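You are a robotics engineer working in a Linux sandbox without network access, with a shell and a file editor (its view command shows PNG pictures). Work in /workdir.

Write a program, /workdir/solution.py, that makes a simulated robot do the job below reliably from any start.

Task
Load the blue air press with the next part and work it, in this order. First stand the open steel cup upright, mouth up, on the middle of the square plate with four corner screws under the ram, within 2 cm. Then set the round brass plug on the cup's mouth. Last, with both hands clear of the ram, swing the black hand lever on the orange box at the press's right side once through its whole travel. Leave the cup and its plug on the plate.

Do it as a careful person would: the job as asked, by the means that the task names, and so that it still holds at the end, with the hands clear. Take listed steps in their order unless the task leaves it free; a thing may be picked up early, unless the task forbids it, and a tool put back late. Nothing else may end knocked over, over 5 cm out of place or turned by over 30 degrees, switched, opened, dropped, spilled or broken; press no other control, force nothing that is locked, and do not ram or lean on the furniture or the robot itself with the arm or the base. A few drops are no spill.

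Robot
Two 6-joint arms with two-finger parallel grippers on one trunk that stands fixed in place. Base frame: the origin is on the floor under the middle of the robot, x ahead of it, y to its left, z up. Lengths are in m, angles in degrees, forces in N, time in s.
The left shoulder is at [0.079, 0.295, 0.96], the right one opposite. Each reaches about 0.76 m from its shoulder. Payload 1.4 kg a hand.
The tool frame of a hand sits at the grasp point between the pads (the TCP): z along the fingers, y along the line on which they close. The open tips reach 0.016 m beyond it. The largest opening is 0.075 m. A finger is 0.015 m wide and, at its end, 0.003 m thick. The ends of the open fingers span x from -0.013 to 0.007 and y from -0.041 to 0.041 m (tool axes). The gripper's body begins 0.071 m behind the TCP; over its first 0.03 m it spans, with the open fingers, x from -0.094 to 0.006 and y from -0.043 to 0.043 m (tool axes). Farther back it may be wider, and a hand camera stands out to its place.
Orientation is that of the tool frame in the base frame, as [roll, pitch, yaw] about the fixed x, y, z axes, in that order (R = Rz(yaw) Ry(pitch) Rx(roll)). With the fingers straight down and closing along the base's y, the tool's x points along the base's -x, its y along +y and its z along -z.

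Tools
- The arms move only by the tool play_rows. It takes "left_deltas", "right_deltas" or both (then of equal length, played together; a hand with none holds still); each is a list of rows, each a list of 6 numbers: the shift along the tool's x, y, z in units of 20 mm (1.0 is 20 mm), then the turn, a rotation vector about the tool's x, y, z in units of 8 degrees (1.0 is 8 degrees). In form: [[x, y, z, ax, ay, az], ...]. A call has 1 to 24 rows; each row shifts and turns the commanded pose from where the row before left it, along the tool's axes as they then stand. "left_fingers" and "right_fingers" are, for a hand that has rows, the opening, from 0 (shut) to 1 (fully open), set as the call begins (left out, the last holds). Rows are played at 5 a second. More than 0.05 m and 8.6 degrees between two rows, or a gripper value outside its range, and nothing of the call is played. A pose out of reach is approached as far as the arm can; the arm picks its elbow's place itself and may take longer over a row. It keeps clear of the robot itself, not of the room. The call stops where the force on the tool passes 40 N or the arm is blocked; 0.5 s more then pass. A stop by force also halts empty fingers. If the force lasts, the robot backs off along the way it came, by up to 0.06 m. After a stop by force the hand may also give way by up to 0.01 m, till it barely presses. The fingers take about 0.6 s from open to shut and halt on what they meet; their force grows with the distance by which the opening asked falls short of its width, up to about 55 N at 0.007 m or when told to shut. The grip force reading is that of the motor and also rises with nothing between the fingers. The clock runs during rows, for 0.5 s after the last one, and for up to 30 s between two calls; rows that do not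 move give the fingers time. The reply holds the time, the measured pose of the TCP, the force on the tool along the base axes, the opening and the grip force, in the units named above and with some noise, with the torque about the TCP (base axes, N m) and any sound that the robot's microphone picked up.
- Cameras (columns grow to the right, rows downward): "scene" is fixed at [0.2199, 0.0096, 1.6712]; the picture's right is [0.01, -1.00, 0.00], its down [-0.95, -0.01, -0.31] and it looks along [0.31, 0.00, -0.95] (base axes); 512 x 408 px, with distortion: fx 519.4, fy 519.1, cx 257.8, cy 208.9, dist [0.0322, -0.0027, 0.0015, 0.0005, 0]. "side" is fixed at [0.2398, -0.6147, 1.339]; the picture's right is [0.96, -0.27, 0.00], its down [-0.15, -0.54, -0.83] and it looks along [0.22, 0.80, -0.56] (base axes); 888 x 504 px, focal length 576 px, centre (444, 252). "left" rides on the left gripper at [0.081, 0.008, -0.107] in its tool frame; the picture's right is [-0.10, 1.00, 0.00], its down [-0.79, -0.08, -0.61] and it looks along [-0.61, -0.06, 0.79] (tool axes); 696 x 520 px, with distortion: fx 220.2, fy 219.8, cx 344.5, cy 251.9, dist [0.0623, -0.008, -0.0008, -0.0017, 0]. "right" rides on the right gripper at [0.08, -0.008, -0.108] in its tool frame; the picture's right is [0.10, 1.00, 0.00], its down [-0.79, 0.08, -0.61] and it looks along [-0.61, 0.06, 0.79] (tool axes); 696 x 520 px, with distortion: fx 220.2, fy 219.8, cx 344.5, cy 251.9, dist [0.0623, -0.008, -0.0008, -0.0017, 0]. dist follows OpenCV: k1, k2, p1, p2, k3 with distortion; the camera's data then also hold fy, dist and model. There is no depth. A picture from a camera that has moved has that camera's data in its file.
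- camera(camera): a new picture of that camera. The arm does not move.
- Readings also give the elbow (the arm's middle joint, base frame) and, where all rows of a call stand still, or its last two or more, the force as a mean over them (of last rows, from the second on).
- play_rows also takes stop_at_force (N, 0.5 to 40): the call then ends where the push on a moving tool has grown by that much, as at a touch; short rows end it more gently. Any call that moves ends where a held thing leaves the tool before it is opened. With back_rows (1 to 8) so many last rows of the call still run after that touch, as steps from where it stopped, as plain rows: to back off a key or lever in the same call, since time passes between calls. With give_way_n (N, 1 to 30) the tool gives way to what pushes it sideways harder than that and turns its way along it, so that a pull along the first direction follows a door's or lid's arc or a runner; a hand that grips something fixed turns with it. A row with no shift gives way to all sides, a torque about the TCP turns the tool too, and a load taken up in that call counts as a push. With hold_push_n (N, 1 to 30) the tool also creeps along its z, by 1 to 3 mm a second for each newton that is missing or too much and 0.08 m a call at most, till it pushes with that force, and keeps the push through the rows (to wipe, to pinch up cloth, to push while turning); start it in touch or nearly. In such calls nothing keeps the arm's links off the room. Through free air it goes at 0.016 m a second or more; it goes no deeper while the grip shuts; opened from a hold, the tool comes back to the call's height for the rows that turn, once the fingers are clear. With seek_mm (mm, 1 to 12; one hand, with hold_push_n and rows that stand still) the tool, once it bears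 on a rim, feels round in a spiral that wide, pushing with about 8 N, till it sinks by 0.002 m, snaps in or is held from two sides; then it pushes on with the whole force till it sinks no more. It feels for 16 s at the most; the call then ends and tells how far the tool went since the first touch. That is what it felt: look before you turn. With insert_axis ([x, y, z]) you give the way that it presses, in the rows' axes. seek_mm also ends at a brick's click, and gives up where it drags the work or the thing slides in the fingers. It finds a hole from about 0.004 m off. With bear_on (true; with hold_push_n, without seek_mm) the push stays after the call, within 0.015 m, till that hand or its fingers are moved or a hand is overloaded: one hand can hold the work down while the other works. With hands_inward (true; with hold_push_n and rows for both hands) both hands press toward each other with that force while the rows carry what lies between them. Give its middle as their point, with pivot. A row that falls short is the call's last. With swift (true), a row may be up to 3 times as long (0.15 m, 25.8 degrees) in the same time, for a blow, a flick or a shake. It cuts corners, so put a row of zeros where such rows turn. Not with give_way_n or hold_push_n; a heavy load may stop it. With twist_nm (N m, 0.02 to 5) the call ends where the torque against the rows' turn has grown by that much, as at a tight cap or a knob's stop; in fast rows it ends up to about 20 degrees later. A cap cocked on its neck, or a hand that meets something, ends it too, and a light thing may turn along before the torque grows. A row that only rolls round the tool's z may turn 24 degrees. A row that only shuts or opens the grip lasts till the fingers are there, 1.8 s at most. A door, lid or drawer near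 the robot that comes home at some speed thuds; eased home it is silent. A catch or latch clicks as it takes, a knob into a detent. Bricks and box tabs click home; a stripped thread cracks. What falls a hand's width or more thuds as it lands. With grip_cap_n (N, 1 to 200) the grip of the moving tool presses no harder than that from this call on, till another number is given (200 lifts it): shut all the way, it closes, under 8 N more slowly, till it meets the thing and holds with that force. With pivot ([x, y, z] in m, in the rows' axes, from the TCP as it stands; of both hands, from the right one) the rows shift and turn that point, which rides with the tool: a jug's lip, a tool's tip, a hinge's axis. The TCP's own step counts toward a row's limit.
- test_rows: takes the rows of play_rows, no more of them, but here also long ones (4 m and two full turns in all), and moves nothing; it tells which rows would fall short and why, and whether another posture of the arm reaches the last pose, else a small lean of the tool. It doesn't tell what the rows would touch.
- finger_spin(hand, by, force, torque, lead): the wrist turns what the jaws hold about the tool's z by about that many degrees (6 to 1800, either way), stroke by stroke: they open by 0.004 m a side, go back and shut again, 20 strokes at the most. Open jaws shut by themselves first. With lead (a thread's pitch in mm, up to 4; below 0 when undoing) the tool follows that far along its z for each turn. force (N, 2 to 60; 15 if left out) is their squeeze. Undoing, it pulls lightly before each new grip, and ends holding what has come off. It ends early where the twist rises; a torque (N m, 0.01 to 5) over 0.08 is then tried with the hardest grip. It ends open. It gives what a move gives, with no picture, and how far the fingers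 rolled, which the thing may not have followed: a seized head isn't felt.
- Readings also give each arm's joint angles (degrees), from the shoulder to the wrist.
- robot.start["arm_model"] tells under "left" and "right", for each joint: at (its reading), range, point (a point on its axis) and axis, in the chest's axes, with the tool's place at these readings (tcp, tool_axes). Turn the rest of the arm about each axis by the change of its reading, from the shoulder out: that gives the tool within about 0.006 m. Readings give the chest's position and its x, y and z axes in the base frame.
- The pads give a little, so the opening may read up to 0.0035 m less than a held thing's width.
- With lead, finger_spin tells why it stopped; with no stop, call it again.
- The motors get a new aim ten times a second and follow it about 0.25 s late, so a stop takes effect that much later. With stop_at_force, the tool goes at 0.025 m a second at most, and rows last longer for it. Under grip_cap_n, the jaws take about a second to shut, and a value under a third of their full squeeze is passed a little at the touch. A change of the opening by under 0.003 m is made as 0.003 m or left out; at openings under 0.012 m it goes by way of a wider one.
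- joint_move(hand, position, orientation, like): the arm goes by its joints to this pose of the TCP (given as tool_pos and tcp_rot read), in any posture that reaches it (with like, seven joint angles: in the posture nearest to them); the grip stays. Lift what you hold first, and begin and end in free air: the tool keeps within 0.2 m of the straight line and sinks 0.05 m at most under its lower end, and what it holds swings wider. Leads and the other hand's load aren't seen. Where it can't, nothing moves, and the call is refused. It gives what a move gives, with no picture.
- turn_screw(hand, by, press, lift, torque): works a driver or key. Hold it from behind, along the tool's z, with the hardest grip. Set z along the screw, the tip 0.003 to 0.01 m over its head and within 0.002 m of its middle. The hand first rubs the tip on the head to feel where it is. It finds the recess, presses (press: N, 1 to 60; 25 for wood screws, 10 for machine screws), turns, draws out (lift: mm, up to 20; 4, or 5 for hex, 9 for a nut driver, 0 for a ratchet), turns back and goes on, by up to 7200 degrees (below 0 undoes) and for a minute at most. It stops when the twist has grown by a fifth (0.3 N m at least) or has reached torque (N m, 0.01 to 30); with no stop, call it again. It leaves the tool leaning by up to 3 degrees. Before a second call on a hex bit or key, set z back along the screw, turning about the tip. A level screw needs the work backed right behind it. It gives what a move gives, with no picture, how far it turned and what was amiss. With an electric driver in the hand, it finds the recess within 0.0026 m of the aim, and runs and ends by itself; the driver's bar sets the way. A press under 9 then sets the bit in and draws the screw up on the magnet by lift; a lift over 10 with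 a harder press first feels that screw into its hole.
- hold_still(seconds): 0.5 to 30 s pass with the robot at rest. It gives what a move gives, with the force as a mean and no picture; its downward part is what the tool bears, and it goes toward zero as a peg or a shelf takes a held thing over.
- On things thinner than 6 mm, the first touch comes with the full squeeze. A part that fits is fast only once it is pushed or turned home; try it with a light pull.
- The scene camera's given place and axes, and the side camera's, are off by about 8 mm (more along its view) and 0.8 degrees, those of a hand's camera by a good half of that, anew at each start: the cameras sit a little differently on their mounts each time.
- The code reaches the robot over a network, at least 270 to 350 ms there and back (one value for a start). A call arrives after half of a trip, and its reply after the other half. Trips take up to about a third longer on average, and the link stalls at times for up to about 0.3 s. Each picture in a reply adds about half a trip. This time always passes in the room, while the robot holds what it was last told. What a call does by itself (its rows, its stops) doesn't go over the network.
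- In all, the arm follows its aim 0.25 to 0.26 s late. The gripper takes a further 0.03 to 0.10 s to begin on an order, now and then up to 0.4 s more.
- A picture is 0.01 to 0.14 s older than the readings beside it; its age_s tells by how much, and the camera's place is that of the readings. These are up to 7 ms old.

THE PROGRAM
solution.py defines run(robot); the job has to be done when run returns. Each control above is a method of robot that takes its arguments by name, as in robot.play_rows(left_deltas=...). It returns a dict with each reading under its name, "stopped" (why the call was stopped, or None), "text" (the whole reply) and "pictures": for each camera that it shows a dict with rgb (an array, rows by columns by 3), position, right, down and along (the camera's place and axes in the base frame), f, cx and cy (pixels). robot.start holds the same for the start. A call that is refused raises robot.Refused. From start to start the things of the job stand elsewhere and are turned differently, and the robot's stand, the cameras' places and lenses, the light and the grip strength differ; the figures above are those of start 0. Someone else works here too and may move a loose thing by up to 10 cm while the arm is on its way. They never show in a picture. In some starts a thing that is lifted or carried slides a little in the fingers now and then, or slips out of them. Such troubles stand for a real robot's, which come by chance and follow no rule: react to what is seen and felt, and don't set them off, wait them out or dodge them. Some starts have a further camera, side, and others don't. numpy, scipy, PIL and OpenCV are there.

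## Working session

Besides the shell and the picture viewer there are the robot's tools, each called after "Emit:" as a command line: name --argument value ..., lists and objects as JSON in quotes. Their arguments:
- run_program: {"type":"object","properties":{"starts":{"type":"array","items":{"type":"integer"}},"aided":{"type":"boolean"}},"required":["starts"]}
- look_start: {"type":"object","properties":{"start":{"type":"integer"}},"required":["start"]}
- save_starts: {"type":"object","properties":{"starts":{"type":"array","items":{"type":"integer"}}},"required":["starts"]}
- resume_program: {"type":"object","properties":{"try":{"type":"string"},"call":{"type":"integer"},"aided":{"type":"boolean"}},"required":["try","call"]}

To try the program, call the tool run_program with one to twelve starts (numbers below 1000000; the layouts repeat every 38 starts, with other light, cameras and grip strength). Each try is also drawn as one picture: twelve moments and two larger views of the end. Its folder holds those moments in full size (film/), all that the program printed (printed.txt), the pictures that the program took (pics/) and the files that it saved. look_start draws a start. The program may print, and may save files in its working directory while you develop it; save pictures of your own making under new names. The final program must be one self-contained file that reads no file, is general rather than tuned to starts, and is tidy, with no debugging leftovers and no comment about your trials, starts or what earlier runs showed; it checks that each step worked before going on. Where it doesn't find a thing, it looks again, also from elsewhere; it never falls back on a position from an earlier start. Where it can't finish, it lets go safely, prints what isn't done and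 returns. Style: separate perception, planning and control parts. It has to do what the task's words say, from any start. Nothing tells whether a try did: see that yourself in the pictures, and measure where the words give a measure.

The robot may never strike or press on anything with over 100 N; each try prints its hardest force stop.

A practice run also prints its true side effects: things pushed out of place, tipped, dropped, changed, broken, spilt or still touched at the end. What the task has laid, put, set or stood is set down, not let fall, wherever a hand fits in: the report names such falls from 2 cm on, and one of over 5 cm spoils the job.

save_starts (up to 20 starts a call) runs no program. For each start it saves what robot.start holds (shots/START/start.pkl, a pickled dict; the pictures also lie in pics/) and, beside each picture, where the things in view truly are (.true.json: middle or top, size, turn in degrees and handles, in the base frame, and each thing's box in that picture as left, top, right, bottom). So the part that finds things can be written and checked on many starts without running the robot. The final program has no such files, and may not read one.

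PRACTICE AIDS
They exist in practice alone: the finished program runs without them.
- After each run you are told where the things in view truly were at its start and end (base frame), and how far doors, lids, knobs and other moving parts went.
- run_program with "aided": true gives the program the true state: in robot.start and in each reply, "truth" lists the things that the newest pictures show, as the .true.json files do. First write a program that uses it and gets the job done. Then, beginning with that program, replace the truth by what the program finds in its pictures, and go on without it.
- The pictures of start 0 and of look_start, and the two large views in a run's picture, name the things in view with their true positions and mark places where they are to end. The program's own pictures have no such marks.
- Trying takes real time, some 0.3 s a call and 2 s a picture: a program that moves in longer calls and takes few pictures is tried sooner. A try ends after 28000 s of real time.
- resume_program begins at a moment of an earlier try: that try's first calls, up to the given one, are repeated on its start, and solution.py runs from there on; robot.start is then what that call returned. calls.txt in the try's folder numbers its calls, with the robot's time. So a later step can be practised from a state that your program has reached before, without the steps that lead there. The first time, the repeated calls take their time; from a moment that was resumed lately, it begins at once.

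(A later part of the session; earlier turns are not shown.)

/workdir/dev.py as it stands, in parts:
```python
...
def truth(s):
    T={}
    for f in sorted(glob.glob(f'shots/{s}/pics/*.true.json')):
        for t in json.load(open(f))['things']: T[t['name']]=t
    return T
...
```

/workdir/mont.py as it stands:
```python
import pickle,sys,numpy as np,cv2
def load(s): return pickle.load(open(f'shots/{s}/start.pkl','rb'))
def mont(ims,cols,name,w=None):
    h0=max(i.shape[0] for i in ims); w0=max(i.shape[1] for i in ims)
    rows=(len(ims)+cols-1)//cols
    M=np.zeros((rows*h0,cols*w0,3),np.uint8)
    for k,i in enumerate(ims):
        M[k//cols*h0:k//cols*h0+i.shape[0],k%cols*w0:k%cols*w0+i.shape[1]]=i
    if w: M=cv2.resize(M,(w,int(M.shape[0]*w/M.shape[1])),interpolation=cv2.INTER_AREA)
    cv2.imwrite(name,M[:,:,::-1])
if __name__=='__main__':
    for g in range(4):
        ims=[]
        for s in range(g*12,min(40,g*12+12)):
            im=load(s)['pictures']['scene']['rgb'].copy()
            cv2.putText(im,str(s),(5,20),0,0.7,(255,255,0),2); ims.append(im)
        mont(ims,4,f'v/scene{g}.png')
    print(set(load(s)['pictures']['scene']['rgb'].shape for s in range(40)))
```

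```bash
cd /workdir && cat p5_hand.py p6_job.py p9_dev.py && cat rp.py dv.py dev.py
```

```text
# ---------------------------------------------------------------------------------------------------------------
# Control: one hand
# ---------------------------------------------------------------------------------------------------------------
class Setback(Exception):
    """A step has not worked; the hand lets go and the job goes on from a fresh look."""


class Hand:
    """An arm with its gripper and camera. Its poses are true ones in the press's frame.

    The readings are off by a shift and a twist, which each picture of the press measures anew."""

    def __init__(self, robot, side):
        self.robot, self.side = robot, side
        self.arm = ArmModel(robot.start, side)
        self.press, self.shift, self.twist, self.placed = Pose(), np.zeros(3), np.eye(3), False
        self.take(robot.start)
        self.aim, self.load = self.read.R, 0.0
        view = View(robot.start["pictures"][side]).in_frame(self.read)
        self.nominal = view.camera
        self.mounted, self.mount_share = fit_mount(view, side, self.gap)

    def take(self, reply):
        angles = reply[self.side + "_tcp_rot"]
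        self.read = Pose(reply[self.side + "_tool_pos"], Rotation.from_euler("xyz", angles, degrees=True).as_matrix())
        self.gap = reply[self.side + "_finger_gap"]
        self.force = np.array(reply.get(self.side + "_mean force", reply[self.side + "_ft_force"]))

    @property
    def pose(self):
        read = self.press.inverse() @ self.read
        return Pose(read.position + self.shift, self.twist @ read.R)

    def reading_at(self, pose):
        return self.press @ Pose(pose.position - self.shift, self.twist.T @ pose.R)

    def reaches(self, pose):
        return self.arm.allows(self.reading_at(pose))

    def facing(self, point):
        """The upright frame at this point whose x axis leads away from the arm's hub."""
        out = point - self.press.inverse().carry(self.arm.hub)
        return Pose(point, turn(np.arctan2(out[1], out[0]) * UP))

    def look(self, bodies=()):
        """A picture of the hand's camera in the press's frame. bodies are point sets that may hide the press."""
        view = View(self.robot.camera(camera=self.side)["pictures"][self.side])
        self.read = view.camera @ self.nominal.inverse()
        if not self.placed and self.gap > FULL_GAP - 0.002:
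            self.mounted, self.mount_share = best_fit([(self.mounted, self.mount_share),
                                                       fit_mount(view.at(self.nominal), self.side, self.gap)])
        mount = self.mounted.camera
        view = without_gripper(view.at(mount), self.side, self.gap).at(self.pose @ mount)
        searches = [(0.004, 1.0, 1), (0.010, 3.0, 5)] if self.placed else [(0.018, 4.0, 10), (0.025, 5.0, 20)]
        fit = (view, 0.0)
        for search in searches:
            fit = best_fit([fit, fit_press(view.covered_by(bodies), *search)])
            if fit[1] > 0.55:
                break
        self.press_share = fit[1]
        if fit[1] > 0.35:
            true, read = fit[0].camera @ mount.inverse(), self.press.inverse() @ self.read
            self.shift, self.twist, self.placed = true.position - read.position, true.R @ read.R.T, True
        trace("look", self, view.at(self.pose @ mount))  # dev
        return view.at(self.pose @ mount)

    def play(self, rows, opening=None, **options):
        """Plays rows of shifts (m) and turns (rad) in the tool's axes. A stop is a Setback."""
        units = np.repeat([0.02, np.radians(8)], 3)
        if opening is not None:
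            options[self.side + "_fingers"] = float(opening / FULL_GAP)
        for first in range(0, len(rows), 24):
            batch = np.array(rows[first:first + 24])
            reply = self.robot.play_rows(**{self.side + "_deltas": (batch / units).tolist()}, **options)
            self.take(reply)
            trace("play", self, reply)  # dev
            if reply["stopped"]:
                self.aim, self.load = self.read.R, 0.0
                raise Setback(f"the {self.side} arm was {reply['stopped']}")
            for row in batch:
                self.aim = self.aim @ turn(row[3:])

    def follow(self, legs, step=0.03, rest=2, **options):
        """Goes along legs, each a pose and the load (N) that the hand is to bear there, easing in and out of each."""
        rows, aim, here, load = [], self.aim, self.read, self.load
        command = self.arm.command_for(here, load)
        for pose, new_load in legs:
            there = self.reading_at(pose)
            length, angle = command.distance(self.arm.command_for(there, new_load))
            count = int(np.ceil(np.pi / 2 * max(length / step, angle / 7, 1e-3)))
            for part in (1 - np.cos(np.pi * np.arange(1, count + 1) / count)) / 2:
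                goal = self.arm.command_for(here.toward(there, part), load + part * (new_load - load))
                swing = rotation_vector(goal.R @ command.R.T)
                rows.append(np.r_[(goal.position - command.position) @ aim, swing @ aim])
                command, aim = goal, turn(swing) @ aim
            here, load = there, new_load
        self.load = load
        self.play(rows + [np.zeros(6)] * rest, **options)

    def move(self, *poses, within=None, **options):
        """Moves through the poses. With within (m), it goes on correcting till it is that near the last one."""
        for _ in range(5):
            self.follow([(pose, self.load) for pose in poses], **options)
            poses = poses[-1:]
            miss = (poses[0].position - self.pose.position) @ self.facing(poses[0].position).R
            if within is None or (np.abs(miss) < within).all():
                break

    def set_fingers(self, opening):
        self.play([np.zeros(6)] * 5, opening)


# ---------------------------------------------------------------------------------------------------------------
# Control: the job
# ---------------------------------------------------------------------------------------------------------------
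def find_press(robot, hands):
    frame, share = locate_press(View(robot.start["pictures"]["scene"]))
    trace("press", frame, share)  # dev
    for hand in hands:
        hand.press = frame


def survey(hand):
    hand.move(hand.facing(np.array([-0.205, 0.15, 1.0])) @ Pose(R=pointing(32)), opening=FULL_GAP)
    view = hand.look()
    cup, plug = search_table(view, CUP), search_table(view, PLUG)
    trace("part", "survey", view, CUP, *cup)  # dev
    trace("part", "survey", view, PLUG, *plug)  # dev
    return cup[0], plug[0]


def sight(hand, solid, part):
    view = hand.look([part.carry(solid.hull)])
    part, share = fit_standing(view, solid, part)
    trace("part", "sight", view, solid, part, share)  # dev
    return part


def sight_held(hand, solid, held, others=()):
    view = hand.look([(hand.pose @ held).carry(solid.hull)] + list(others))
    part, share = fit_part(view, solid, hand.pose @ held, (0.003, 0.0007, 0.003), (1.0, 4.0))
    trace("part", "held", view, solid, part, share)  # dev
    return hand.pose.inverse() @ part, view


def grasp(hand, part):
    hand.set_fingers(0.0)
    held = hand.pose.inverse() @ Pose(part.position, hand.facing(part.position).R)
    return Pose(held.position * [1, 0, 1], held.R)


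def move_cup(hand, cup):
    for back, up in ((0.07, 0.08), (0.045, 0.03), (0.022, 0.01), (0, 0)):
        hand.move(backed_off(cup_grip(hand, cup), back, up), within=(0.003, 0.001, 0.004))
        cup = sight(hand, CUP, cup)
    held = grasp(hand, cup)
    held, _ = sight_held(hand, CUP, held)
    hand.follow([(hand.pose, CUP_WEIGHT), (hand.pose.shifted((CARRY_HEIGHT + 0.012 - cup.position[2]) * UP), CUP_WEIGHT)], step=0.012, rest=0)
    held, _ = sight_held(hand, CUP, held)
    down = carrying(hand, held, GOAL)
    hand.follow([(down.shifted(0.028 * UP), CUP_WEIGHT), (down, CUP_WEIGHT), (down, 0.0)], step=0.04, stop_at_force=40)
    held, _ = sight_held(hand, CUP, held)
    cup = hand.pose @ held
    hand.set_fingers(FULL_GAP)
    cup = sight(hand, CUP, cup)
    hand.move(backed_off(hand.pose, 0.03, 0.02), backed_off(hand.pose, 0.05, 0.08), step=0.015)
    return sight(hand, CUP, cup)


def move_plug(hand, plug, cup):
    for back, up in ((0.03, 0.08), (0.008, 0.028), (0, 0)):
        hand.move(backed_off(plug_grip(hand, plug, SPIGOT + 0.003), back, up), within=(0.002, 0.0015, 0.002))
        plug = sight(hand, PLUG, plug)
    held = grasp(hand, plug)
    held, _ = sight_held(hand, PLUG, held)
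    mouth = cup.position + CUP.height * UP
    hand.follow([(hand.pose, PLUG_WEIGHT), (hand.pose.shifted((mouth[2] + 0.03 - plug.position[2]) * UP), PLUG_WEIGHT)], step=0.012)
    held, _ = sight_held(hand, PLUG, held)
    for up in (0.02, 0.008, 0.003):
        hand.move(carrying(hand, held, mouth + up * UP), step=0.015, within=(0.0015, 0.001, 0.003))
        held, view = sight_held(hand, PLUG, held, [cup.carry(CUP.hull)])
        cup, share = fit_standing(view.covered_by([(hand.pose @ held).carry(PLUG.hull)], 1), CUP, cup)
        trace("part", "under", view, CUP, cup, share)  # dev
        mouth = cup.position + CUP.height * UP
    down = carrying(hand, held, mouth - SPIGOT * UP)
    hand.follow([(down, PLUG_WEIGHT)], step=0.004)
    hand.follow([(down, 0.0)], step=0.008)
    held, _ = sight_held(hand, PLUG, held)
    plug = hand.pose @ held
    hand.set_fingers(FULL_GAP)
    plug = sight(hand, PLUG, plug)
    hand.move(backed_off(hand.pose, 0.005, 0.03), backed_off(hand.pose, 0.05, 0.08), step=0.015)
    return sight(hand, PLUG, plug)


def work_lever(hand):
    for back, up in ((0.06, 0.15), (0.02, 0.06), (0, 0)):
        hand.move(backed_off(lever_grip(-LEVER_TRAVEL), back, up), within=0.003, opening=0.055 if up < 0.1 else None)
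        hand.look()
    hand.set_fingers(0.0)
    for angle in np.arange(-20, 36, 5):
        hand.move(lever_grip(angle))
        if angle in (0, 25, 35):
            hand.look()
    hand.set_fingers(0.055)
    hand.look()
    hand.move(backed_off(hand.pose, 0.06, 0.02), backed_off(hand.pose, 0.08, 0.15))
    hand.look()


def run(robot):
    left, right = Hand(robot, "left"), Hand(robot, "right")
    find_press(robot, (left, right))
    right.move(right.press.inverse() @ Pose((0.28, -0.33, 1.0), pointing(20)))
    cup, plug = survey(left)
    cup = move_cup(left, cup)
    plug = move_plug(left, plug, cup)
    survey(left)
    work_lever(right)


import pickle as _pk, traceback as _tb
np.set_printoptions(precision=1, suppress=True, linewidth=200)
_LOG, _TR, _ST = [], [], {"truth": {}, "origin": None, "n": 0, "keep": False, "out": []}
def _p(*a):
    _ST["out"].append(" ".join(str(x) for x in a))
def trace(kind, *a):
    n = _ST["n"]
    if _ST["keep"]: _TR.append((n, kind, [copy.copy(x) if isinstance(x, Hand) else x for x in a]))
    if kind == "play":
        h, r = a
        _p(n, f"t{r['time']}", h.side[0], "at", h.pose.position * 1000, "tilt %.1f" % (180 - h.pose.lean()), "F", h.force, "gap %.1f" % (h.gap * 1000), r[h.side + "_grasp_force"], r["stopped"] or "")
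    elif kind == "look":
        h = a[0]
        _p(n, "   look", h.side[0], "at", h.pose.position * 1000, "shift", h.shift * 1000, "twist", np.degrees(rotation_vector(h.twist)), "sh %.2f" % h.press_share)
    elif kind == "part":
        tag, view, solid, pose, share = a
        t = _ST["truth"].get({"cup": "steel housing", "plug": "brass end plug"}.get(solid.name))
        e = ""
        if pose is None: return _p(n, "     ", tag, solid.name, "none")
        if t and _ST["origin"] is not None:
            e = f"err {(pose.carry(UP * solid.height / 2) + _ST['origin'] - t['centre']) * 1000} true tilt {t['tilt']}"
        _p(n, "     ", tag, solid.name, pose.position * 1000, "lean %.1f" % pose.lean(), "sh %.2f" % share, e)
    else:
        _p(n, kind, *[x.position * 1000 if isinstance(x, Pose) else x for x in a])
class _Spy:
    def __init__(s, r):
        s.r, s.start, s.Refused = r, r.start, r.Refused
        s.note("start", {}, r.start)
    def note(s, name, kw, reply):
        _LOG.append((name, kw, reply))
        if name != "start": _ST["n"] += 1
        if "truth" in reply:
            _ST["truth"] = {t["name"]: t for t in reply["truth"]}
            if "press bolster" in _ST["truth"]: _ST["origin"] = np.array(_ST["truth"]["press bolster"]["top"]) * [1, 1, 0]
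            if "press lever" in _ST["truth"] and _ST["truth"]["press lever"]["now"] != _ST.get("lever", -25.0):
                _ST["lever"] = _ST["truth"]["press lever"]["now"]; _p(_ST["n"], "TRUE LEVER", _ST["lever"])
        if "sound" in reply or "heard" in reply: _p(_ST["n"], "SOUND", reply.get("sound"), reply.get("heard"))
        return reply
    def __getattr__(s, name):
        return lambda **kw: s.note(name, kw, getattr(s.r, name)(**kw))
_run = run
def run(robot, save=True):
    try:
        _run(_Spy(robot))
    except Exception:
        _p(_tb.format_exc()); print(_tb.format_exc()[-600:])
    finally:
        if save:
            _pk.dump(_LOG, open("log.pkl", "wb")); open("trace.txt", "w").write("\n".join(_ST["out"]) + "\n")
from dv import *
import sol
class Fake:
    class Refused(Exception): pass
    def __init__(s,L): s.L=L;s.start=L[0][2];s.i=0
    def __getattr__(s,name):
        def f(**kw):
            s.i+=1
            if s.i>=len(s.L): raise SystemExit
            assert s.L[s.i][0]==name,(s.i,name,s.L[s.i][0])
            return s.L[s.i][2]
        return f
def replay(run):
    import glob
    d=glob.glob(f'runs/{run}*')[0]
    L=pickle.load(open(d+'/log.pkl','rb'));sol._ST.update(keep=True,n=0,out=[],truth={});sol._TR.clear()
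    try: sol.run(Fake(L),save=False)
    except SystemExit: pass
    return L,list(sol._TR)
if __name__=='__main__':
    L,T=replay(sys.argv[1]);lo,hi=(int(a) for a in sys.argv[3:5]) if len(sys.argv)>3 else (0,999)
    T=[t for t in T if lo<=t[0]<=hi]
    if sys.argv[2]=='look':
        ims=[]
        for n,k,a in T:
            if k=='look': im=draw(a[1],press_outline(a[1]).points,z=1,flip=True);cv2.putText(im,str(n),(5,20),0,0.7,(255,255,0),2);ims.append(im)
        mont(ims,3,'v/a.png',1800)
    else:
        mont([zpart(a[1],a[2],a[3],80,3,f'{n} {a[0]} {a[4]:.2f}') for n,k,a in T if k=='part' and a[3] is not None],4,'v/a.png')
from sol import *
from dev import load,truth,mont,gam
import pickle,time,sys
np.set_printoptions(precision=4,suppress=True,linewidth=200)
def draw(v,P,col=(255,0,0),z=2,flip=False,crop=None,g=0.7,im=None):
    if im is None: im=cv2.resize(gam(v.rgb,g),None,fx=z,fy=z,interpolation=cv2.INTER_CUBIC)
    for u in v.project(P):
        if abs(u).max()<2000: cv2.circle(im,tuple(int(a) for a in ((u+.5)*z*16-8)),16,col,-1,cv2.LINE_AA,4)
    if crop is not None: im=im[max(0,int(crop[1]*z)):int(crop[3]*z),max(0,int(crop[0]*z)):int(crop[2]*z)]
    return im[::-1,::-1].copy() if flip else im
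def zoom(v,c,P,half=50,z=5,txt=''):
    u=np.clip(v.project(c),half,np.array(v.rgb.shape[1::-1])-half-1);x0,y0=(u-half).round().astype(int);cr=(x0,y0,x0+2*half,y0+2*half)
    im=draw(v,P,z=z,flip=True,crop=cr,g=0.6);cv2.putText(im,txt,(5,20),0,0.6,(255,255,0),2);return im
def zpart(v,so,p,half=50,z=5,txt=''):
    return zoom(v,p.carry(UP*so.height/2),p.carry(part_outline(so,p,v.in_frame(p)).points),half,z,txt)
def pose(r,c): return Pose(r[c+'_tool_pos'],Rotation.from_euler('xyz',r[c+'_tcp_rot'],degrees=True).as_matrix())
def origin(s): return np.array(truth(s%38)['press bolster']['top'])*[1,1,0]
def nominal(s,c):
    st=load(s);return View(st['pictures'][c]).in_frame(pose(st,c)).camera
import pickle,json,glob,numpy as np,cv2
from mont import mont,load
def truth(s):
    T={}
    for f in sorted(glob.glob(f'shots/{s}/pics/*.true.json')):
        for t in json.load(open(f))['things']: T[t['name']]=t
    return T
def proj(p,X):
    R=np.array([p['right'],p['down'],p['along']])
    Y=(np.asarray(X,float)-p['position'])@R.T
    x=Y[...,0]/Y[...,2];y=Y[...,1]/Y[...,2]
    d=p.get('dist',np.zeros(5)); r2=x*x+y*y
    k=1+d[0]*r2+d[1]*r2*r2
    xd=x*k+2*d[2]*x*y+d[3]*(r2+2*x*x); yd=y*k+d[2]*(r2+2*y*y)+2*d[3]*x*y
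    return np.stack([p['f']*xd+p['cx'],p.get('fy',p['f'])*yd+p['cy']],-1)
def ortho(p,c,z,half=(0.3,0.35),res=0.001):
    xs=np.arange(half[0],-half[0],-res); ys=np.arange(half[1],-half[1],-res)
    X=np.stack(np.broadcast_arrays(c[0]+xs[:,None],c[1]+ys[None,:],z),-1)
    uv=proj(p,X).astype(np.float32)
    return cv2.remap(p['rgb'],uv[...,0],uv[...,1],cv2.INTER_CUBIC)
def gam(im,g=0.6): return (255*(im/255.)**g).astype(np.uint8)
```

```bash
cd /workdir && ls runs runs/013* && cat runs/013*/trace.txt | cut -c1-190 && cat runs/013*/printed.txt | head -40
```

```text
runs:
003_start0
004_start0
005_start0
006_start0
007_start0
008_start0
009_start0
010_start0
011_start0
012_start0
013_start0

runs/013_start0:
calls.txt
film
film.png
log.pkl
pics
printed.txt
solution.py
trace.txt
0 press [623.6  52.2   0. ] 0.6909178308312851
1 t6.8 r at [-340.4 -386.4 1000.3] tilt 19.5 F [1.2 0.8 0.8] gap 75.1 0.0 
2 t9.6 l at [-205.   149.3  997.8] tilt 31.2 F [ 4.4 -2.1  1.9] gap 75.1 0.0 
3    look l at [-191.8  154.3  992. ] shift [12.9  4.8 -6.3] twist [1.5 4.1 0.9] sh 0.75
3       survey cup [-133.9   83.2  782.4] lean 0.3 sh 0.79 err [0.3 0.1 2.4] true tilt 0
3       survey plug [ 20.3 184.1 779.9] lean 0.2 sh 0.48 err [ 0.3  0.1 -0.1] true tilt 0
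4 t15.7 l at [-199.3  107.9  910. ] tilt 36.3 F [0.1 0.3 2.6] gap 75.1 0.1 
5 t17.1 l at [-201.4  107.8  898.5] tilt 34.7 F [-2.7  1.2  0.6] gap 75.1 0.1 
6    look l at [-198.7  112.6  896.7] shift [15.5  9.5 -8.4] twist [1.6 4.2 1. ] sh 0.77
6       sight cup [-135.6   84.9  784.2] lean 0.8 sh 0.76 err [-1.2  1.7  4.2] true tilt 0
7 t19.9 l at [-180.   100.   852.5] tilt 34.2 F [-3.1  1.9  0.6] gap 75.1 0.0 
8    look l at [-179.8  100.5  852.9] shift [15.7  9.6 -8.6] twist [1.7 4.4 1. ] sh 0.79
8       sight cup [-136.7   85.6  784.5] lean 0.9 sh 0.68 err [-2.3  2.4  4.5] true tilt 0
9 t22.4 l at [-156.7   92.1  833.9] tilt 35.2 F [-4.1  2.1  0.9] gap 75.1 0.0 
10    look l at [-157.4   90.9  833.7] shift [14.8  8.  -9.2] twist [1.7 4.2 0.9] sh 0.77
10       sight cup [-136.6   85.3  784.3] lean 0.5 sh 0.63 err [-2.3  2.3  4.3] true tilt 0
11 t25.0 l at [-134.5   84.9  824.9] tilt 35.8 F [-5.4  1.6  0.9] gap 75.1 0.0 
12    look l at [-135.    83.9  825.1] shift [14.3  6.6 -9.4] twist [1.7 4.3 0.8] sh 0.76
12       sight cup [-136.4   85.   784.4] lean 0.6 sh 0.64 err [-2.1  2.   4.4] true tilt 0
13 t28.0 l at [-134.8   83.8  824.8] tilt 35.6 F [-5.   1.4  0.9] gap 68.4 55.2 
14    look l at [-134.7   84.4  825.2] shift [14.3  6.8 -9.3] twist [1.7 4.3 0.9] sh 0.76
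14       held cup [-136.7   84.7  784.4] lean 0.7 sh 0.65 err [-2.3  1.8  4.4] true tilt 0
15 t33.1 l at [-134.2   83.5  861. ] tilt 35.1 F [  0.1  -0.3 -12.5] gap 68.4 54.5 
16    look l at [-136.2   83.8  857.7] shift [ 12.1   7.  -13. ] twist [1.8 4.5 0.9] sh 0.83
16       held cup [-138.5   84.1  816.8] lean 1.3 sh 0.64 err [-1.8  2.1  4.8] true tilt 1
17 t46.3 l at [  0.2   1.  838.7] tilt 35.6 F [ 6.2 -2.5  0.3] gap 68.4 54.7 
18    look l at [  0.8   3.1 838.8] shift [ 12.9   8.8 -13.2] twist [1.6 4.1 1.1] sh 0.59
18       held cup [ -1.   4. 798.] lean 0.4 sh 0.54 err [-2.8  3.1  3. ] true tilt 0
19 t48.9 l at [  0.9   3.  838.5] tilt 36.0 F [ 3.3 -1.1 -0.2] gap 75.1 0.1 
20    look l at [  0.9   3.5 838.8] shift [ 13.    9.1 -13.2] twist [1.5 4.1 1. ] sh 0.57
20       sight cup [ -0.9   4.1 797.9] lean 0.4 sh 0.51 err [-2.8  3.2  2.9] true tilt 0
21 t53.2 l at [-43.5  21.5 911.5] tilt 35.8 F [ 2.4 -0.8 -1.9] gap 75.1 0.1 
22    look l at [-43.3  20.5 913.7] shift [ 12.8   7.6 -11.5] twist [2.  4.1 1.1] sh 0.67
22       sight cup [ -0.9   2.1 799.4] lean 0.5 sh 0.66 err [-2.7  0.9  4.4] true tilt 0
23 t57.4 l at [-11.2 185.4 900.9] tilt 36.0 F [ 1.6 -0.3  1.4] gap 75.1 0.1 
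24 t58.8 l at [-12.5 186.5 891.7] tilt 35.4 F [-3.3  0.2  1.3] gap 75.1 0.1 
25 t60.3 l at [-12.7 187.1 882.3] tilt 34.6 F [-2.8 -0.1  1.1] gap 75.1 0.0 
26 t61.8 l at [-12.7 188.5 882.8] tilt 34.6 F [-5.2  0.2 -1.3] gap 75.1 0.0 
27 t63.2 l at [-11.5 187.8 884.7] tilt 34.9 F [-5.   0.1 -1.6] gap 75.1 0.1 
28    look l at [-12.8 181.  888.1] shift [11.4  0.5 -8.3] twist [0.8 4.6 1.1] sh 0.56
28       sight plug [ 20.1 185.1 781.5] lean 0.1 sh 0.45 err [0.1 1.1 1.5] true tilt 0
29 t65.9 l at [ 11.1 184.  843.1] tilt 35.7 F [-6.8  0.4  0.6] gap 75.1 0.0 
30 t67.3 l at [ 10.8 186.4 834. ] tilt 34.8 F [-5.6 -0.   0.8] gap 75.1 0.0 
31 t68.7 l at [ 11.4 186.1 834.6] tilt 34.9 F [ 1.6 -0.1 -0. ] gap 75.1 0.0 
32    look l at [ 12.1 185.2 833.7] shift [12.1 -0.8 -9.6] twist [0.6 4.5 1. ] sh 0.49
32       sight plug [ 19.7 184.6 781.6] lean 0.2 sh 0.47 err [-0.3  0.6  1.6] true tilt 0
33 t72.1 l at [ 16.6 183.8 811.9] tilt 35.2 F [-2.8  0.2  1.5] gap 75.1 0.1 
34 t73.5 l at [ 17.  185.  806.7] tilt 35.1 F [-5.6  0.7  1.4] gap 75.1 0.1 
35    look l at [ 17.4 185.7 807.4] shift [12.2 -0.5 -9.2] twist [0.7 4.5 1. ] sh 0.54
35       sight plug [ 19.4 184.4 781.7] lean 0.3 sh 0.46 err [-0.6  0.5  1.7] true tilt 0
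36 t77.2 l at [ 17.6 185.6 807.1] tilt 34.9 F [-3.8  0.   1.3] gap 61.1 54.5 
37    look l at [ 17.7 185.5 807.6] shift [12.1 -1.  -9.1] twist [0.8 4.5 1. ] sh 0.53
37       held plug [ 25.  184.2 779.2] lean 3.6 sh 0.57 err [ 4.3  0.1 -0.9] true tilt 0
38 t83.9 l at [ 18.7 184.8 897.2] tilt 34.0 F [-0.6 -0.2 -7.4] gap 61.1 54.7 
39    look l at [ 16.1 185.8 895. ] shift [  9.4  -0.3 -11.8] twist [1.  5.1 1.3] sh 0.58
39       held plug [ 23.6 185.1 865.9] lean 1.9 sh 0.73 err [ 3.3  1.  -0.1] true tilt 1
40 t89.9 l at [ -5.9   6.2 927.6] tilt 33.6 F [-10.7   4.7  -6.9] gap 61.1 54.7 
41 t91.7 l at [ -7.6   5.6 909.6] tilt 31.6 F [-3.4  1.7 -4.1] gap 61.1 54.7 
42    look l at [ -7.   14.5 909.6] shift [ 10.    8.4 -12.3] twist [2.1 4.3 1.3] sh 0.65
42       held plug [ -1.7  11.9 880.8] lean 1.5 sh 0.65 err [ 3.1 -2.4 -1.2] true tilt 3
42       under cup [ -0.1   1.5 798.4] lean 0.8 sh 0.62 err [-1.8  0.3  3.4] true tilt 0
43 t94.3 l at [ -4.6   5.3 898.3] tilt 32.4 F [-1.6  0.9 -2.3] gap 61.1 55.0 
44 t95.7 l at [ -6.1   4.7 884.6] tilt 31.6 F [ 7.4 -3.4 -2.2] gap 61.1 54.7 
45 t97.3 l at [ -5.8   4.6 883.9] tilt 31.7 F [11.8 -5.2 -3.5] gap 61.1 55.7 
46 t99.0 l at [ -6.2   4.7 891.7] tilt 32.2 F [ 3.4 -1.4 -6.3] gap 61.1 55.5 
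47 t100.5 l at [ -4.7   4.7 899.8] tilt 32.9 F [-3.8  1.8 -7.5] gap 61.1 55.0 
48    look l at [ -3.6   4.8 897.9] shift [ 10.8   8.4 -14.7] twist [1.9 4.6 1.1] sh 0.61
48       held plug [  1.1   1.  869.3] lean 1.1 sh 0.66 err [ 4.1 -1.8 -1.7] true tilt 2
48       under cup [  0.3   2.2 797.3] lean 1.1 sh 0.69 err [-1.1  1.   2.3] true tilt 0
49 t102.8 l at [ -4.4   4.1 893.7] tilt 32.6 F [ 2.2 -0.6 -4.6] gap 61.1 54.9 
50 t104.2 l at [ -4.5   5.6 896. ] tilt 32.5 F [-0.8  0.3 -4.8] gap 61.1 54.9 
51 t105.6 l at [ -6.1   5.9 888.3] tilt 31.8 F [-5.   2.4 -6. ] gap 61.1 55.3 
52 t107.1 l at [ -3.    4.8 889.4] tilt 32.6 F [ 2.9 -1.5 -3.7] gap 61.1 55.2 
53    look l at [ -3.4   5.1 890.7] shift [ 10.3   8.4 -13.8] twist [1.9 4.4 1. ] sh 0.61
53       held plug [  1.8   1.8 862. ] lean 0.8 sh 0.64 err [ 3.6 -1.2 -2. ] true tilt 2
53       under cup [  0.1   2.4 797.5] lean 1.0 sh 0.70 err [-1.5  1.2  2.5] true tilt 0
54 t110.6 l at [ -5.    6.  881.5] tilt 32.1 F [-6.8  3.  -4.8] gap 61.1 55.2 
55 t113.5 l at [ -5.    5.4 877.7] tilt 31.9 F [-6.5  2.9 -0.8] gap 61.1 54.9 
56    look l at [ -4.3   5.3 881. ] shift [ 10.8   8.4 -10.8] twist [1.7 4.1 1. ] sh 0.60
56       held plug [ -1.7   3.3 854.1] lean 2.4 sh 0.64 err [ 1.7  0.1 -0.9] true tilt 3
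57 t116.3 l at [ -4.4   5.4 880.7] tilt 32.3 F [-8.6  4.1 -1.2] gap 74.7 0.0 
58    look l at [ -4.2   5.1 881. ] shift [ 10.9   8.2 -10.8] twist [1.8 4.1 1. ] sh 0.60
58       sight plug [  4.    0.5 855.4] lean 0.4 sh 0.30 err [ 2.  -0.5  2.4] true tilt 11
59 t120.8 l at [-50.8  25.1 947. ] tilt 30.4 F [ 8.4 -4.   2.3] gap 74.7 0.1 
60    look l at [-50.7  23.7 949.3] shift [10.8  6.7 -9. ] twist [2.3 3.7 1.1] sh 0.67
60       sight plug [  1.3   0.3 853.6] lean 0.5 sh 0.39 err [-0.7 -0.7  0.6] true tilt 11
61 t125.2 l at [-201.8  149.3 1006.7] tilt 33.0 F [ 5.  -1.8  1.9] gap 74.7 0.1 
62    look l at [-200.1  147.  1008.2] shift [12.6  4.  -8. ] twist [1.5 4.  1. ] sh 0.77
62       survey cup [  4.   -0.3 795.5] lean 1.0 sh 0.66 err [ 2.3 -1.5  0.5] true tilt 0
62       survey plug [134.5 -64.9 779.9] lean 0.8 sh 0.39 err [132.5 -65.9 -73.1] true tilt 11
63 t130.7 r at [-181.9 -276.7  889.9] tilt 29.9 F [-5.1 -2.4 -0.6] gap 75.1 0.1 
64 t132.1 r at [-176.6 -273.6  890.9] tilt 30.2 F [-3.8 -1.7 -0.3] gap 75.1 0.1 
65    look r at [-168.1 -274.   895.7] shift [ 8.5 -0.6  4.9] twist [-0.1 -2.1 -0.2] sh 0.73
66 t138.2 r at [-140.2 -273.8  802.3] tilt 30.4 F [-4.3  0.1  1.8] gap 55.1 0.0 
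67    look r at [-139.5 -271.7  801.8] shift [9.3 1.5 4.7] twist [-0.3 -2.1  0. ] sh 0.62
68 t140.9 r at [-117.5 -276.   742.2] tilt 29.9 F [-4.8 -0.3  2.6] gap 55.1 0.1 
69    look r at [-114.4 -273.   742. ] shift [12.5  4.2  4.6] twist [-0.7 -2.2 -0.6] sh 0.60
70 t143.6 r at [-113.  -271.6  741.3] tilt 30.0 F [-2.4  0.1  1.5] gap 25.5 55.3 
71 TRUE LEVER -23.0
71 t145.0 r at [-114.9 -271.7  737.5] tilt 31.3 F [1.1 2.9 5.1] gap 25.5 54.8 
72 TRUE LEVER -22.0
72 t146.6 r at [-115.7 -272.2  735. ] tilt 32.0 F [-3.5  3.  10.4] gap 25.5 55.4 
73 TRUE LEVER -7.6
73 t148.3 r at [-123.3 -272.4  708. ] tilt 31.4 F [-2.6  3.5  6.6] gap 25.5 54.8 
74 TRUE LEVER -4.9
74 t149.8 r at [-124.  -272.6  702.9] tilt 31.3 F [-2.   3.8  6.3] gap 25.5 55.6 
75 TRUE LEVER 0.6
75 t151.1 r at [-124.9 -272.4  691.7] tilt 31.0 F [-1.9  4.2  6.2] gap 25.5 54.9 
76 TRUE LEVER 0.7
76    look r at [-120.1 -270.4  695.2] shift [17.5  6.3  8.2] twist [ 0.9 -5.1 -0.9] sh 0.50
77 TRUE LEVER 8.4
77 t153.5 r at [-119.5 -271.1  680.6] tilt 31.9 F [-2.5  3.8  6.4] gap 25.5 54.7 
78 TRUE LEVER 12.7
78 t154.9 r at [-119.1 -271.4  672. ] tilt 31.9 F [0.8 3.4 5.8] gap 25.5 55.1 
79 TRUE LEVER 18.6
79 SOUND None snap
79 t156.3 r at [-116.8 -271.7  661.1] tilt 31.3 F [2.  3.  5.4] gap 25.5 55.0 
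80 TRUE LEVER 24.0
80 SOUND None click
80 t157.8 r at [-113.3 -271.8  651.3] tilt 31.9 F [2.2 3.8 5.9] gap 25.5 55.1 
81 TRUE LEVER 25.0
81 t159.2 r at [-112.7 -272.2  649.2] tilt 30.5 F [-2.2  4.  14.2] gap 25.5 54.9 
82    look r at [-115.2 -274.4  654.5] shift [15.2  4.1 13.8] twist [ 2.1 -5.6  0.1] sh 0.71
83 t161.3 r at [-116.5 -274.9  650.6] tilt 27.3 F [-10.3   2.4  32.9] gap 25.5 54.8 
84 t162.5 r at [-111.  -271.9  657. ] tilt 27.7 F [ 0.2 -0.1  3.7] gap 25.5 55.0 stopped in row 2 (right hand): the force on the tool passed its limit at 49 N (the readings are from after th
Traceback (most recent call last):
  File "solution.py", line 885, in run
    _run(_Spy(robot))
    ~~~~^^^^^^^^^^^^^
  File "solution.py", line 839, in run
    work_lever(right)
    ~~~~~~~~~~^^^^^^^
  File "solution.py", line 822, in work_lever
    hand.move(lever_grip(angle))
    ~~~~~~~~~^^^^^^^^^^^^^^^^^^^
  File "solution.py", line 723, in move
    self.follow([(pose, self.load) for pose in poses], **options)
    ~~~~~~~~~~~^^^^^^^^^^^^^^^^^^^^^^^^^^^^^^^^^^^^^^^^^^^^^^^^^^
  File "solution.py", line 718, in follow
    self.play(rows + [np.zeros(6)] * rest, **options)
    ~~~~~~~~~^^^^^^^^^^^^^^^^^^^^^^^^^^^^^^^^^^^^^^^^
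  File "solution.py", line 699, in play
    raise Setback(f"the {self.side} arm was {reply['stopped']}")
<run_path>.Setback: the right arm was stopped in row 2 (right hand): the force on the tool passed its limit at 49 N (the readings are from after the stop); the commanded pose is now the meas

 723, in move
    self.follow([(pose, self.load) for pose in poses], **options)
    ~~~~~~~~~~~^^^^^^^^^^^^^^^^^^^^^^^^^^^^^^^^^^^^^^^^^^^^^^^^^^
  File "solution.py", line 718, in follow
    self.play(rows + [np.zeros(6)] * rest, **options)
    ~~~~~~~~~^^^^^^^^^^^^^^^^^^^^^^^^^^^^^^^^^^^^^^^^
  File "solution.py", line 699, in play
    raise Setback(f"the {self.side} arm was {reply['stopped']}")
<run_path>.Setback: the right arm was stopped in row 2 (right hand): the force on the tool passed its limit at 49 N (the readings are from after the stop); the commanded pose is now the measured one
```

```bash
cd /workdir && python -c "
from dev import *
T=truth(0)
for k,t in T.items(): print(k,{a:b for a,b in t.items() if a not in('name','box')})
"; cat ba.py | head -80
```

```text
steel housing {'centre': [0.476, 0.138, 0.81], 'size': [0.07, 0.07, 0.06], 'yaw': 150.0, 'tilt': 0, 'foot_top_z': [0.78, 0.84]}
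press bolster {'top': [0.61, 0.055, 0.795], 'size': [0.12, 0.12], 'yaw': -90.0}
brass end plug {'centre': [0.63, 0.239, 0.791], 'size': [0.062, 0.062, 0.022], 'yaw': -90.0, 'tilt': 0, 'foot_top_z': [0.78, 0.802]}
press lever {'centre': [0.529, -0.22, 0.723], 'handles': [[0.491, -0.22, 0.741]], 'moves': 'turns', 'axis': [0.0, -1.0, 0.0], 'pivot': [0.6, -0.22, 0.69], 'now': -25.0, 'shut_open': [-25.0, 25.0]}
from pm import *
import sys,time,json,os
from scipy.optimize import least_squares
from scipy.sparse import lil_matrix
np.set_printoptions(precision=4,suppress=True,linewidth=200)
P0.update(hz0=1.3,hz1=1.42,hx=-.11,vx0=-.055,vx1=.035,cxb=.36)
if os.path.exists('press.json'): P0.update(json.load(open('press.json')))
_,_,_,CN=box_edges(boxes(P0)[0],range(6))
def model(p):
    B,bl=boxes(p);P,T,I,_=box_edges(B,range(6),CN)
    a=np.arange(8)*np.pi/4;ring=np.stack([np.cos(a),np.sin(a),0*a],1)
    S=np.concatenate([np.array([i*p['sx'],j*p['sy'],p['sz']])+p['sr']*ring for i in(-1,1) for j in(-1,1)])
    return B,bl,np.r_[P,S],np.r_[T,np.tile(np.cross([0,0,1],ring),(4,1))],np.r_[I,[999]*32]
M=model(P0)
def outl(v,hand=False,idx=False,only=False):
    B,bl,P,T,I=M
    _,t=cast(B,v.position,P);uv=v.project(P)
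    ok=(t>1-0.001/np.linalg.norm(P-v.position,axis=1))&v.inside(uv)&(P[:,0]<0.3)&(P[:,2]<1.1)&(v.local(P)[:,2]>0.04)
    if hand: ok&=~((uv[:,1]>215)&(np.abs(uv[:,0]-345)<60+(uv[:,1]-215)*1.4)&(np.abs(uv[:,0]-345)<220))
    n=v.normals(P,T);d=np.linalg.norm(P-v.position,axis=1)[:,None]
    off=unit(np.cross(P-v.position,T));off*=np.sign(((v.project(P+1e-4*off)-uv)*n).sum(1))[:,None]
    a,_=cast(B,v.position,P+off*d*1.0/v.focal[0]);b,_=cast(B,v.position,P-off*d*1.0/v.focal[0])
    side=bl[a]*1.0-bl[b]
    if only: ok&=side!=0
    o=Outline(P,T,side).pick(ok)
    return (o,np.where(ok)[0]) if idx else o
if __name__=='__main__':
    V=[]
    t0=time.time()
    for s in range(40):
        for c in ['scene','side']:
            v0=pview(load(s)['pictures'][c],s)
            v=search(v0,lambda w:outl(w,only=True),[.008,.008,.02,.005,.005,.01],[8,5,3,2],600)
            v,sh=refine(v,outl,[.02,.02,.03,.03,.03,.03],[3,2,2])
            V.append((s,c,v0,v,sh,False))
    L=pickle.load(open('runs/003_start0/log.pkl','rb'))
    for tag,c,r in L:
        if c in('left','right'):
            v0=pview(r['pictures'][c],0)
            v=search(v0,lambda w:outl(w,True,only=True),[.006,.006,.012,.04,.04,.04],[14,10,7,5,3,2])
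            v,sh=refine(v,lambda w:outl(w,True),[.02,.02,.03,.03,.03,.03],[5,3,2,2])
            V.append((tag,c,v0,v,sh,True))
            print(tag,c,round(sh,2),v0.R@(v.position-v0.position),np.degrees(Rotation.from_matrix(v0.R@v.R.T).as_rotvec()).round(1))
    print(time.time()-t0,np.array([x[4] for x in V[:80]]).round(2))
    mont([draw(x[3],outl(x[3],True).points,z=1,flip=True) for x in V[80:89]],3,'v/a.png')
    keys='lx0 lx1 ly0 ly1 lz0 ty0 ty1 tz0 px0 px1 py0 py1 cx cl0 cl1 cr0 cr1 sx sy sr sz vx0 vx1 vy0 vy1 vz0 vz1'.split()
    V=[x for x in V if x[4]>0.25]
    cur=[x[3] for x in V];p=dict(P0)
    for it in range(4):
        M=model(p);H=np.eye(len(keys))/0.01**2*.1;g=np.zeros(len(keys))
        dP=[(model({**p,k:p[k]+1e-4})[2]-M[2])/1e-4 for k in keys]
        for i,x in enumerate(V):
            v,sh=refine(cur[i],lambda w:outl(w,x[5]),[.02,.02,.03,.03,.03,.03],[2.5,2]);cur[i]=v
            o,idx=outl(v,x[5],True);pl,n,w=match(v,o,3 if it<2 else 2)
            f=lambda vv,P:((vv.project(P)-pl)*n).sum(1)
            r=f(v,o.points);w=w/(1+(r/1.2)**2)**2*(3 if x[5] else 1)
            Jc=np.stack([(f(v.nudged(1e-5*e),o.points)-r)/1e-5 for e in np.eye(6)],1)
            Jp=np.stack([(f(v,o.points+1e-5*d[idx])-r)/1e-5 for d in dP],1)
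            e=np.r_[v.R@(v.position-x[2].position),Rotation.from_matrix(x[2].R@v.R.T).as_rotvec()]
            sg=np.array([.006,.006,.015,.008,.008,.008] if not x[5] else [.02,.02,.03,.1,.1,.1])
            A=Jc.T@(Jc*w[:,None])+np.diag(1/sg**2);bc=Jc.T@(w*r)+e/sg**2;C=Jp.T@(Jc*w[:,None])
            H+=Jp.T@(Jp*w[:,None])-C@np.linalg.solve(A,C.T);g+=Jp.T@(w*r)-C@np.linalg.solve(A,bc)
        d=-np.linalg.solve(H,g)
        for k,dd in zip(keys,d):p[k]+=dd
        print({k:round(float(p[k]),4) for k in keys})
    json.dump(p,open('press.json','w'))
    E=np.array([np.r_[x[2].R@(v.position-x[2].position),np.degrees(Rotation.from_matrix(x[2].R@v.R.T).as_rotvec())] for x,v in zip(V,cur) if not x[5]])
    print(E.mean(0),E.std(0),np.abs(E).max(0))
```

View /workdir/start0/pics/000_scene.png

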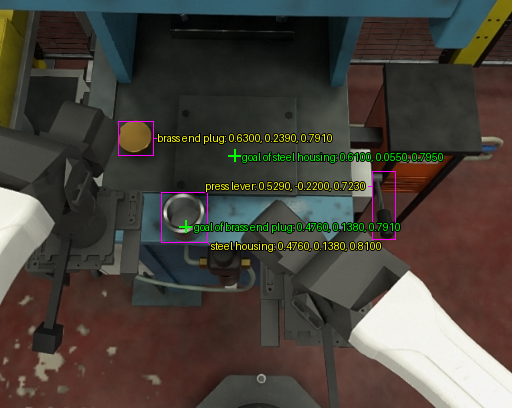

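```bash
cd /workdir && time python rp.py 013 part 28 62; ls runs/013_start0/film runs/013_start0/pics | head -60
```

```text
723, in move
    self.follow([(pose, self.load) for pose in poses], **options)
    ~~~~~~~~~~~^^^^^^^^^^^^^^^^^^^^^^^^^^^^^^^^^^^^^^^^^^^^^^^^^^
  File "/workdir/sol.py", line 718, in follow
    self.play(rows + [np.zeros(6)] * rest, **options)
    ~~~~~~~~~^^^^^^^^^^^^^^^^^^^^^^^^^^^^^^^^^^^^^^^^
  File "/workdir/sol.py", line 699, in play
    raise Setback(f"the {self.side} arm was {reply['stopped']}")
sol.Setback: the right arm was stopped in row 2 (right hand): the force on the tool passed its limit at 49 N (the readings are from after the stop); the commanded pose is now the measured one

runs/013_start0/film:
00_0s.png
01_16s.png
02_28s.png
03_46s.png
04_59s.png
05_72s.png
06_90s.png
07_101s.png
08_113s.png
09_131s.png
10_147s.png
11_163s.png

runs/013_start0/pics:
000_left.json
000_left.png
000_right.json
000_right.png
000_scene.json
000_scene.png
000_side.json
000_side.png
004_left.json
004_left.png
008_left.json
008_left.png
010_left.json
010_left.png
013_left.json
013_left.png
015_left.json
015_left.png
018_left.json
018_left.png
021_left.json
021_left.png
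024_left.json
024_left.png
026_left.json
026_left.png
029_left.json
029_left.png
036_left.json
036_left.png
041_left.json
041_left.png
045_left.json
045_left.png
048_left.json
048_left.png
051_left.json
051_left.png
055_left.json
055_left.png
062_left.json
062_left.png
069_left.json
069_left.png
073_left.json
real	0m22.784s
user	0m22.517s
sys	0m1.112s
```

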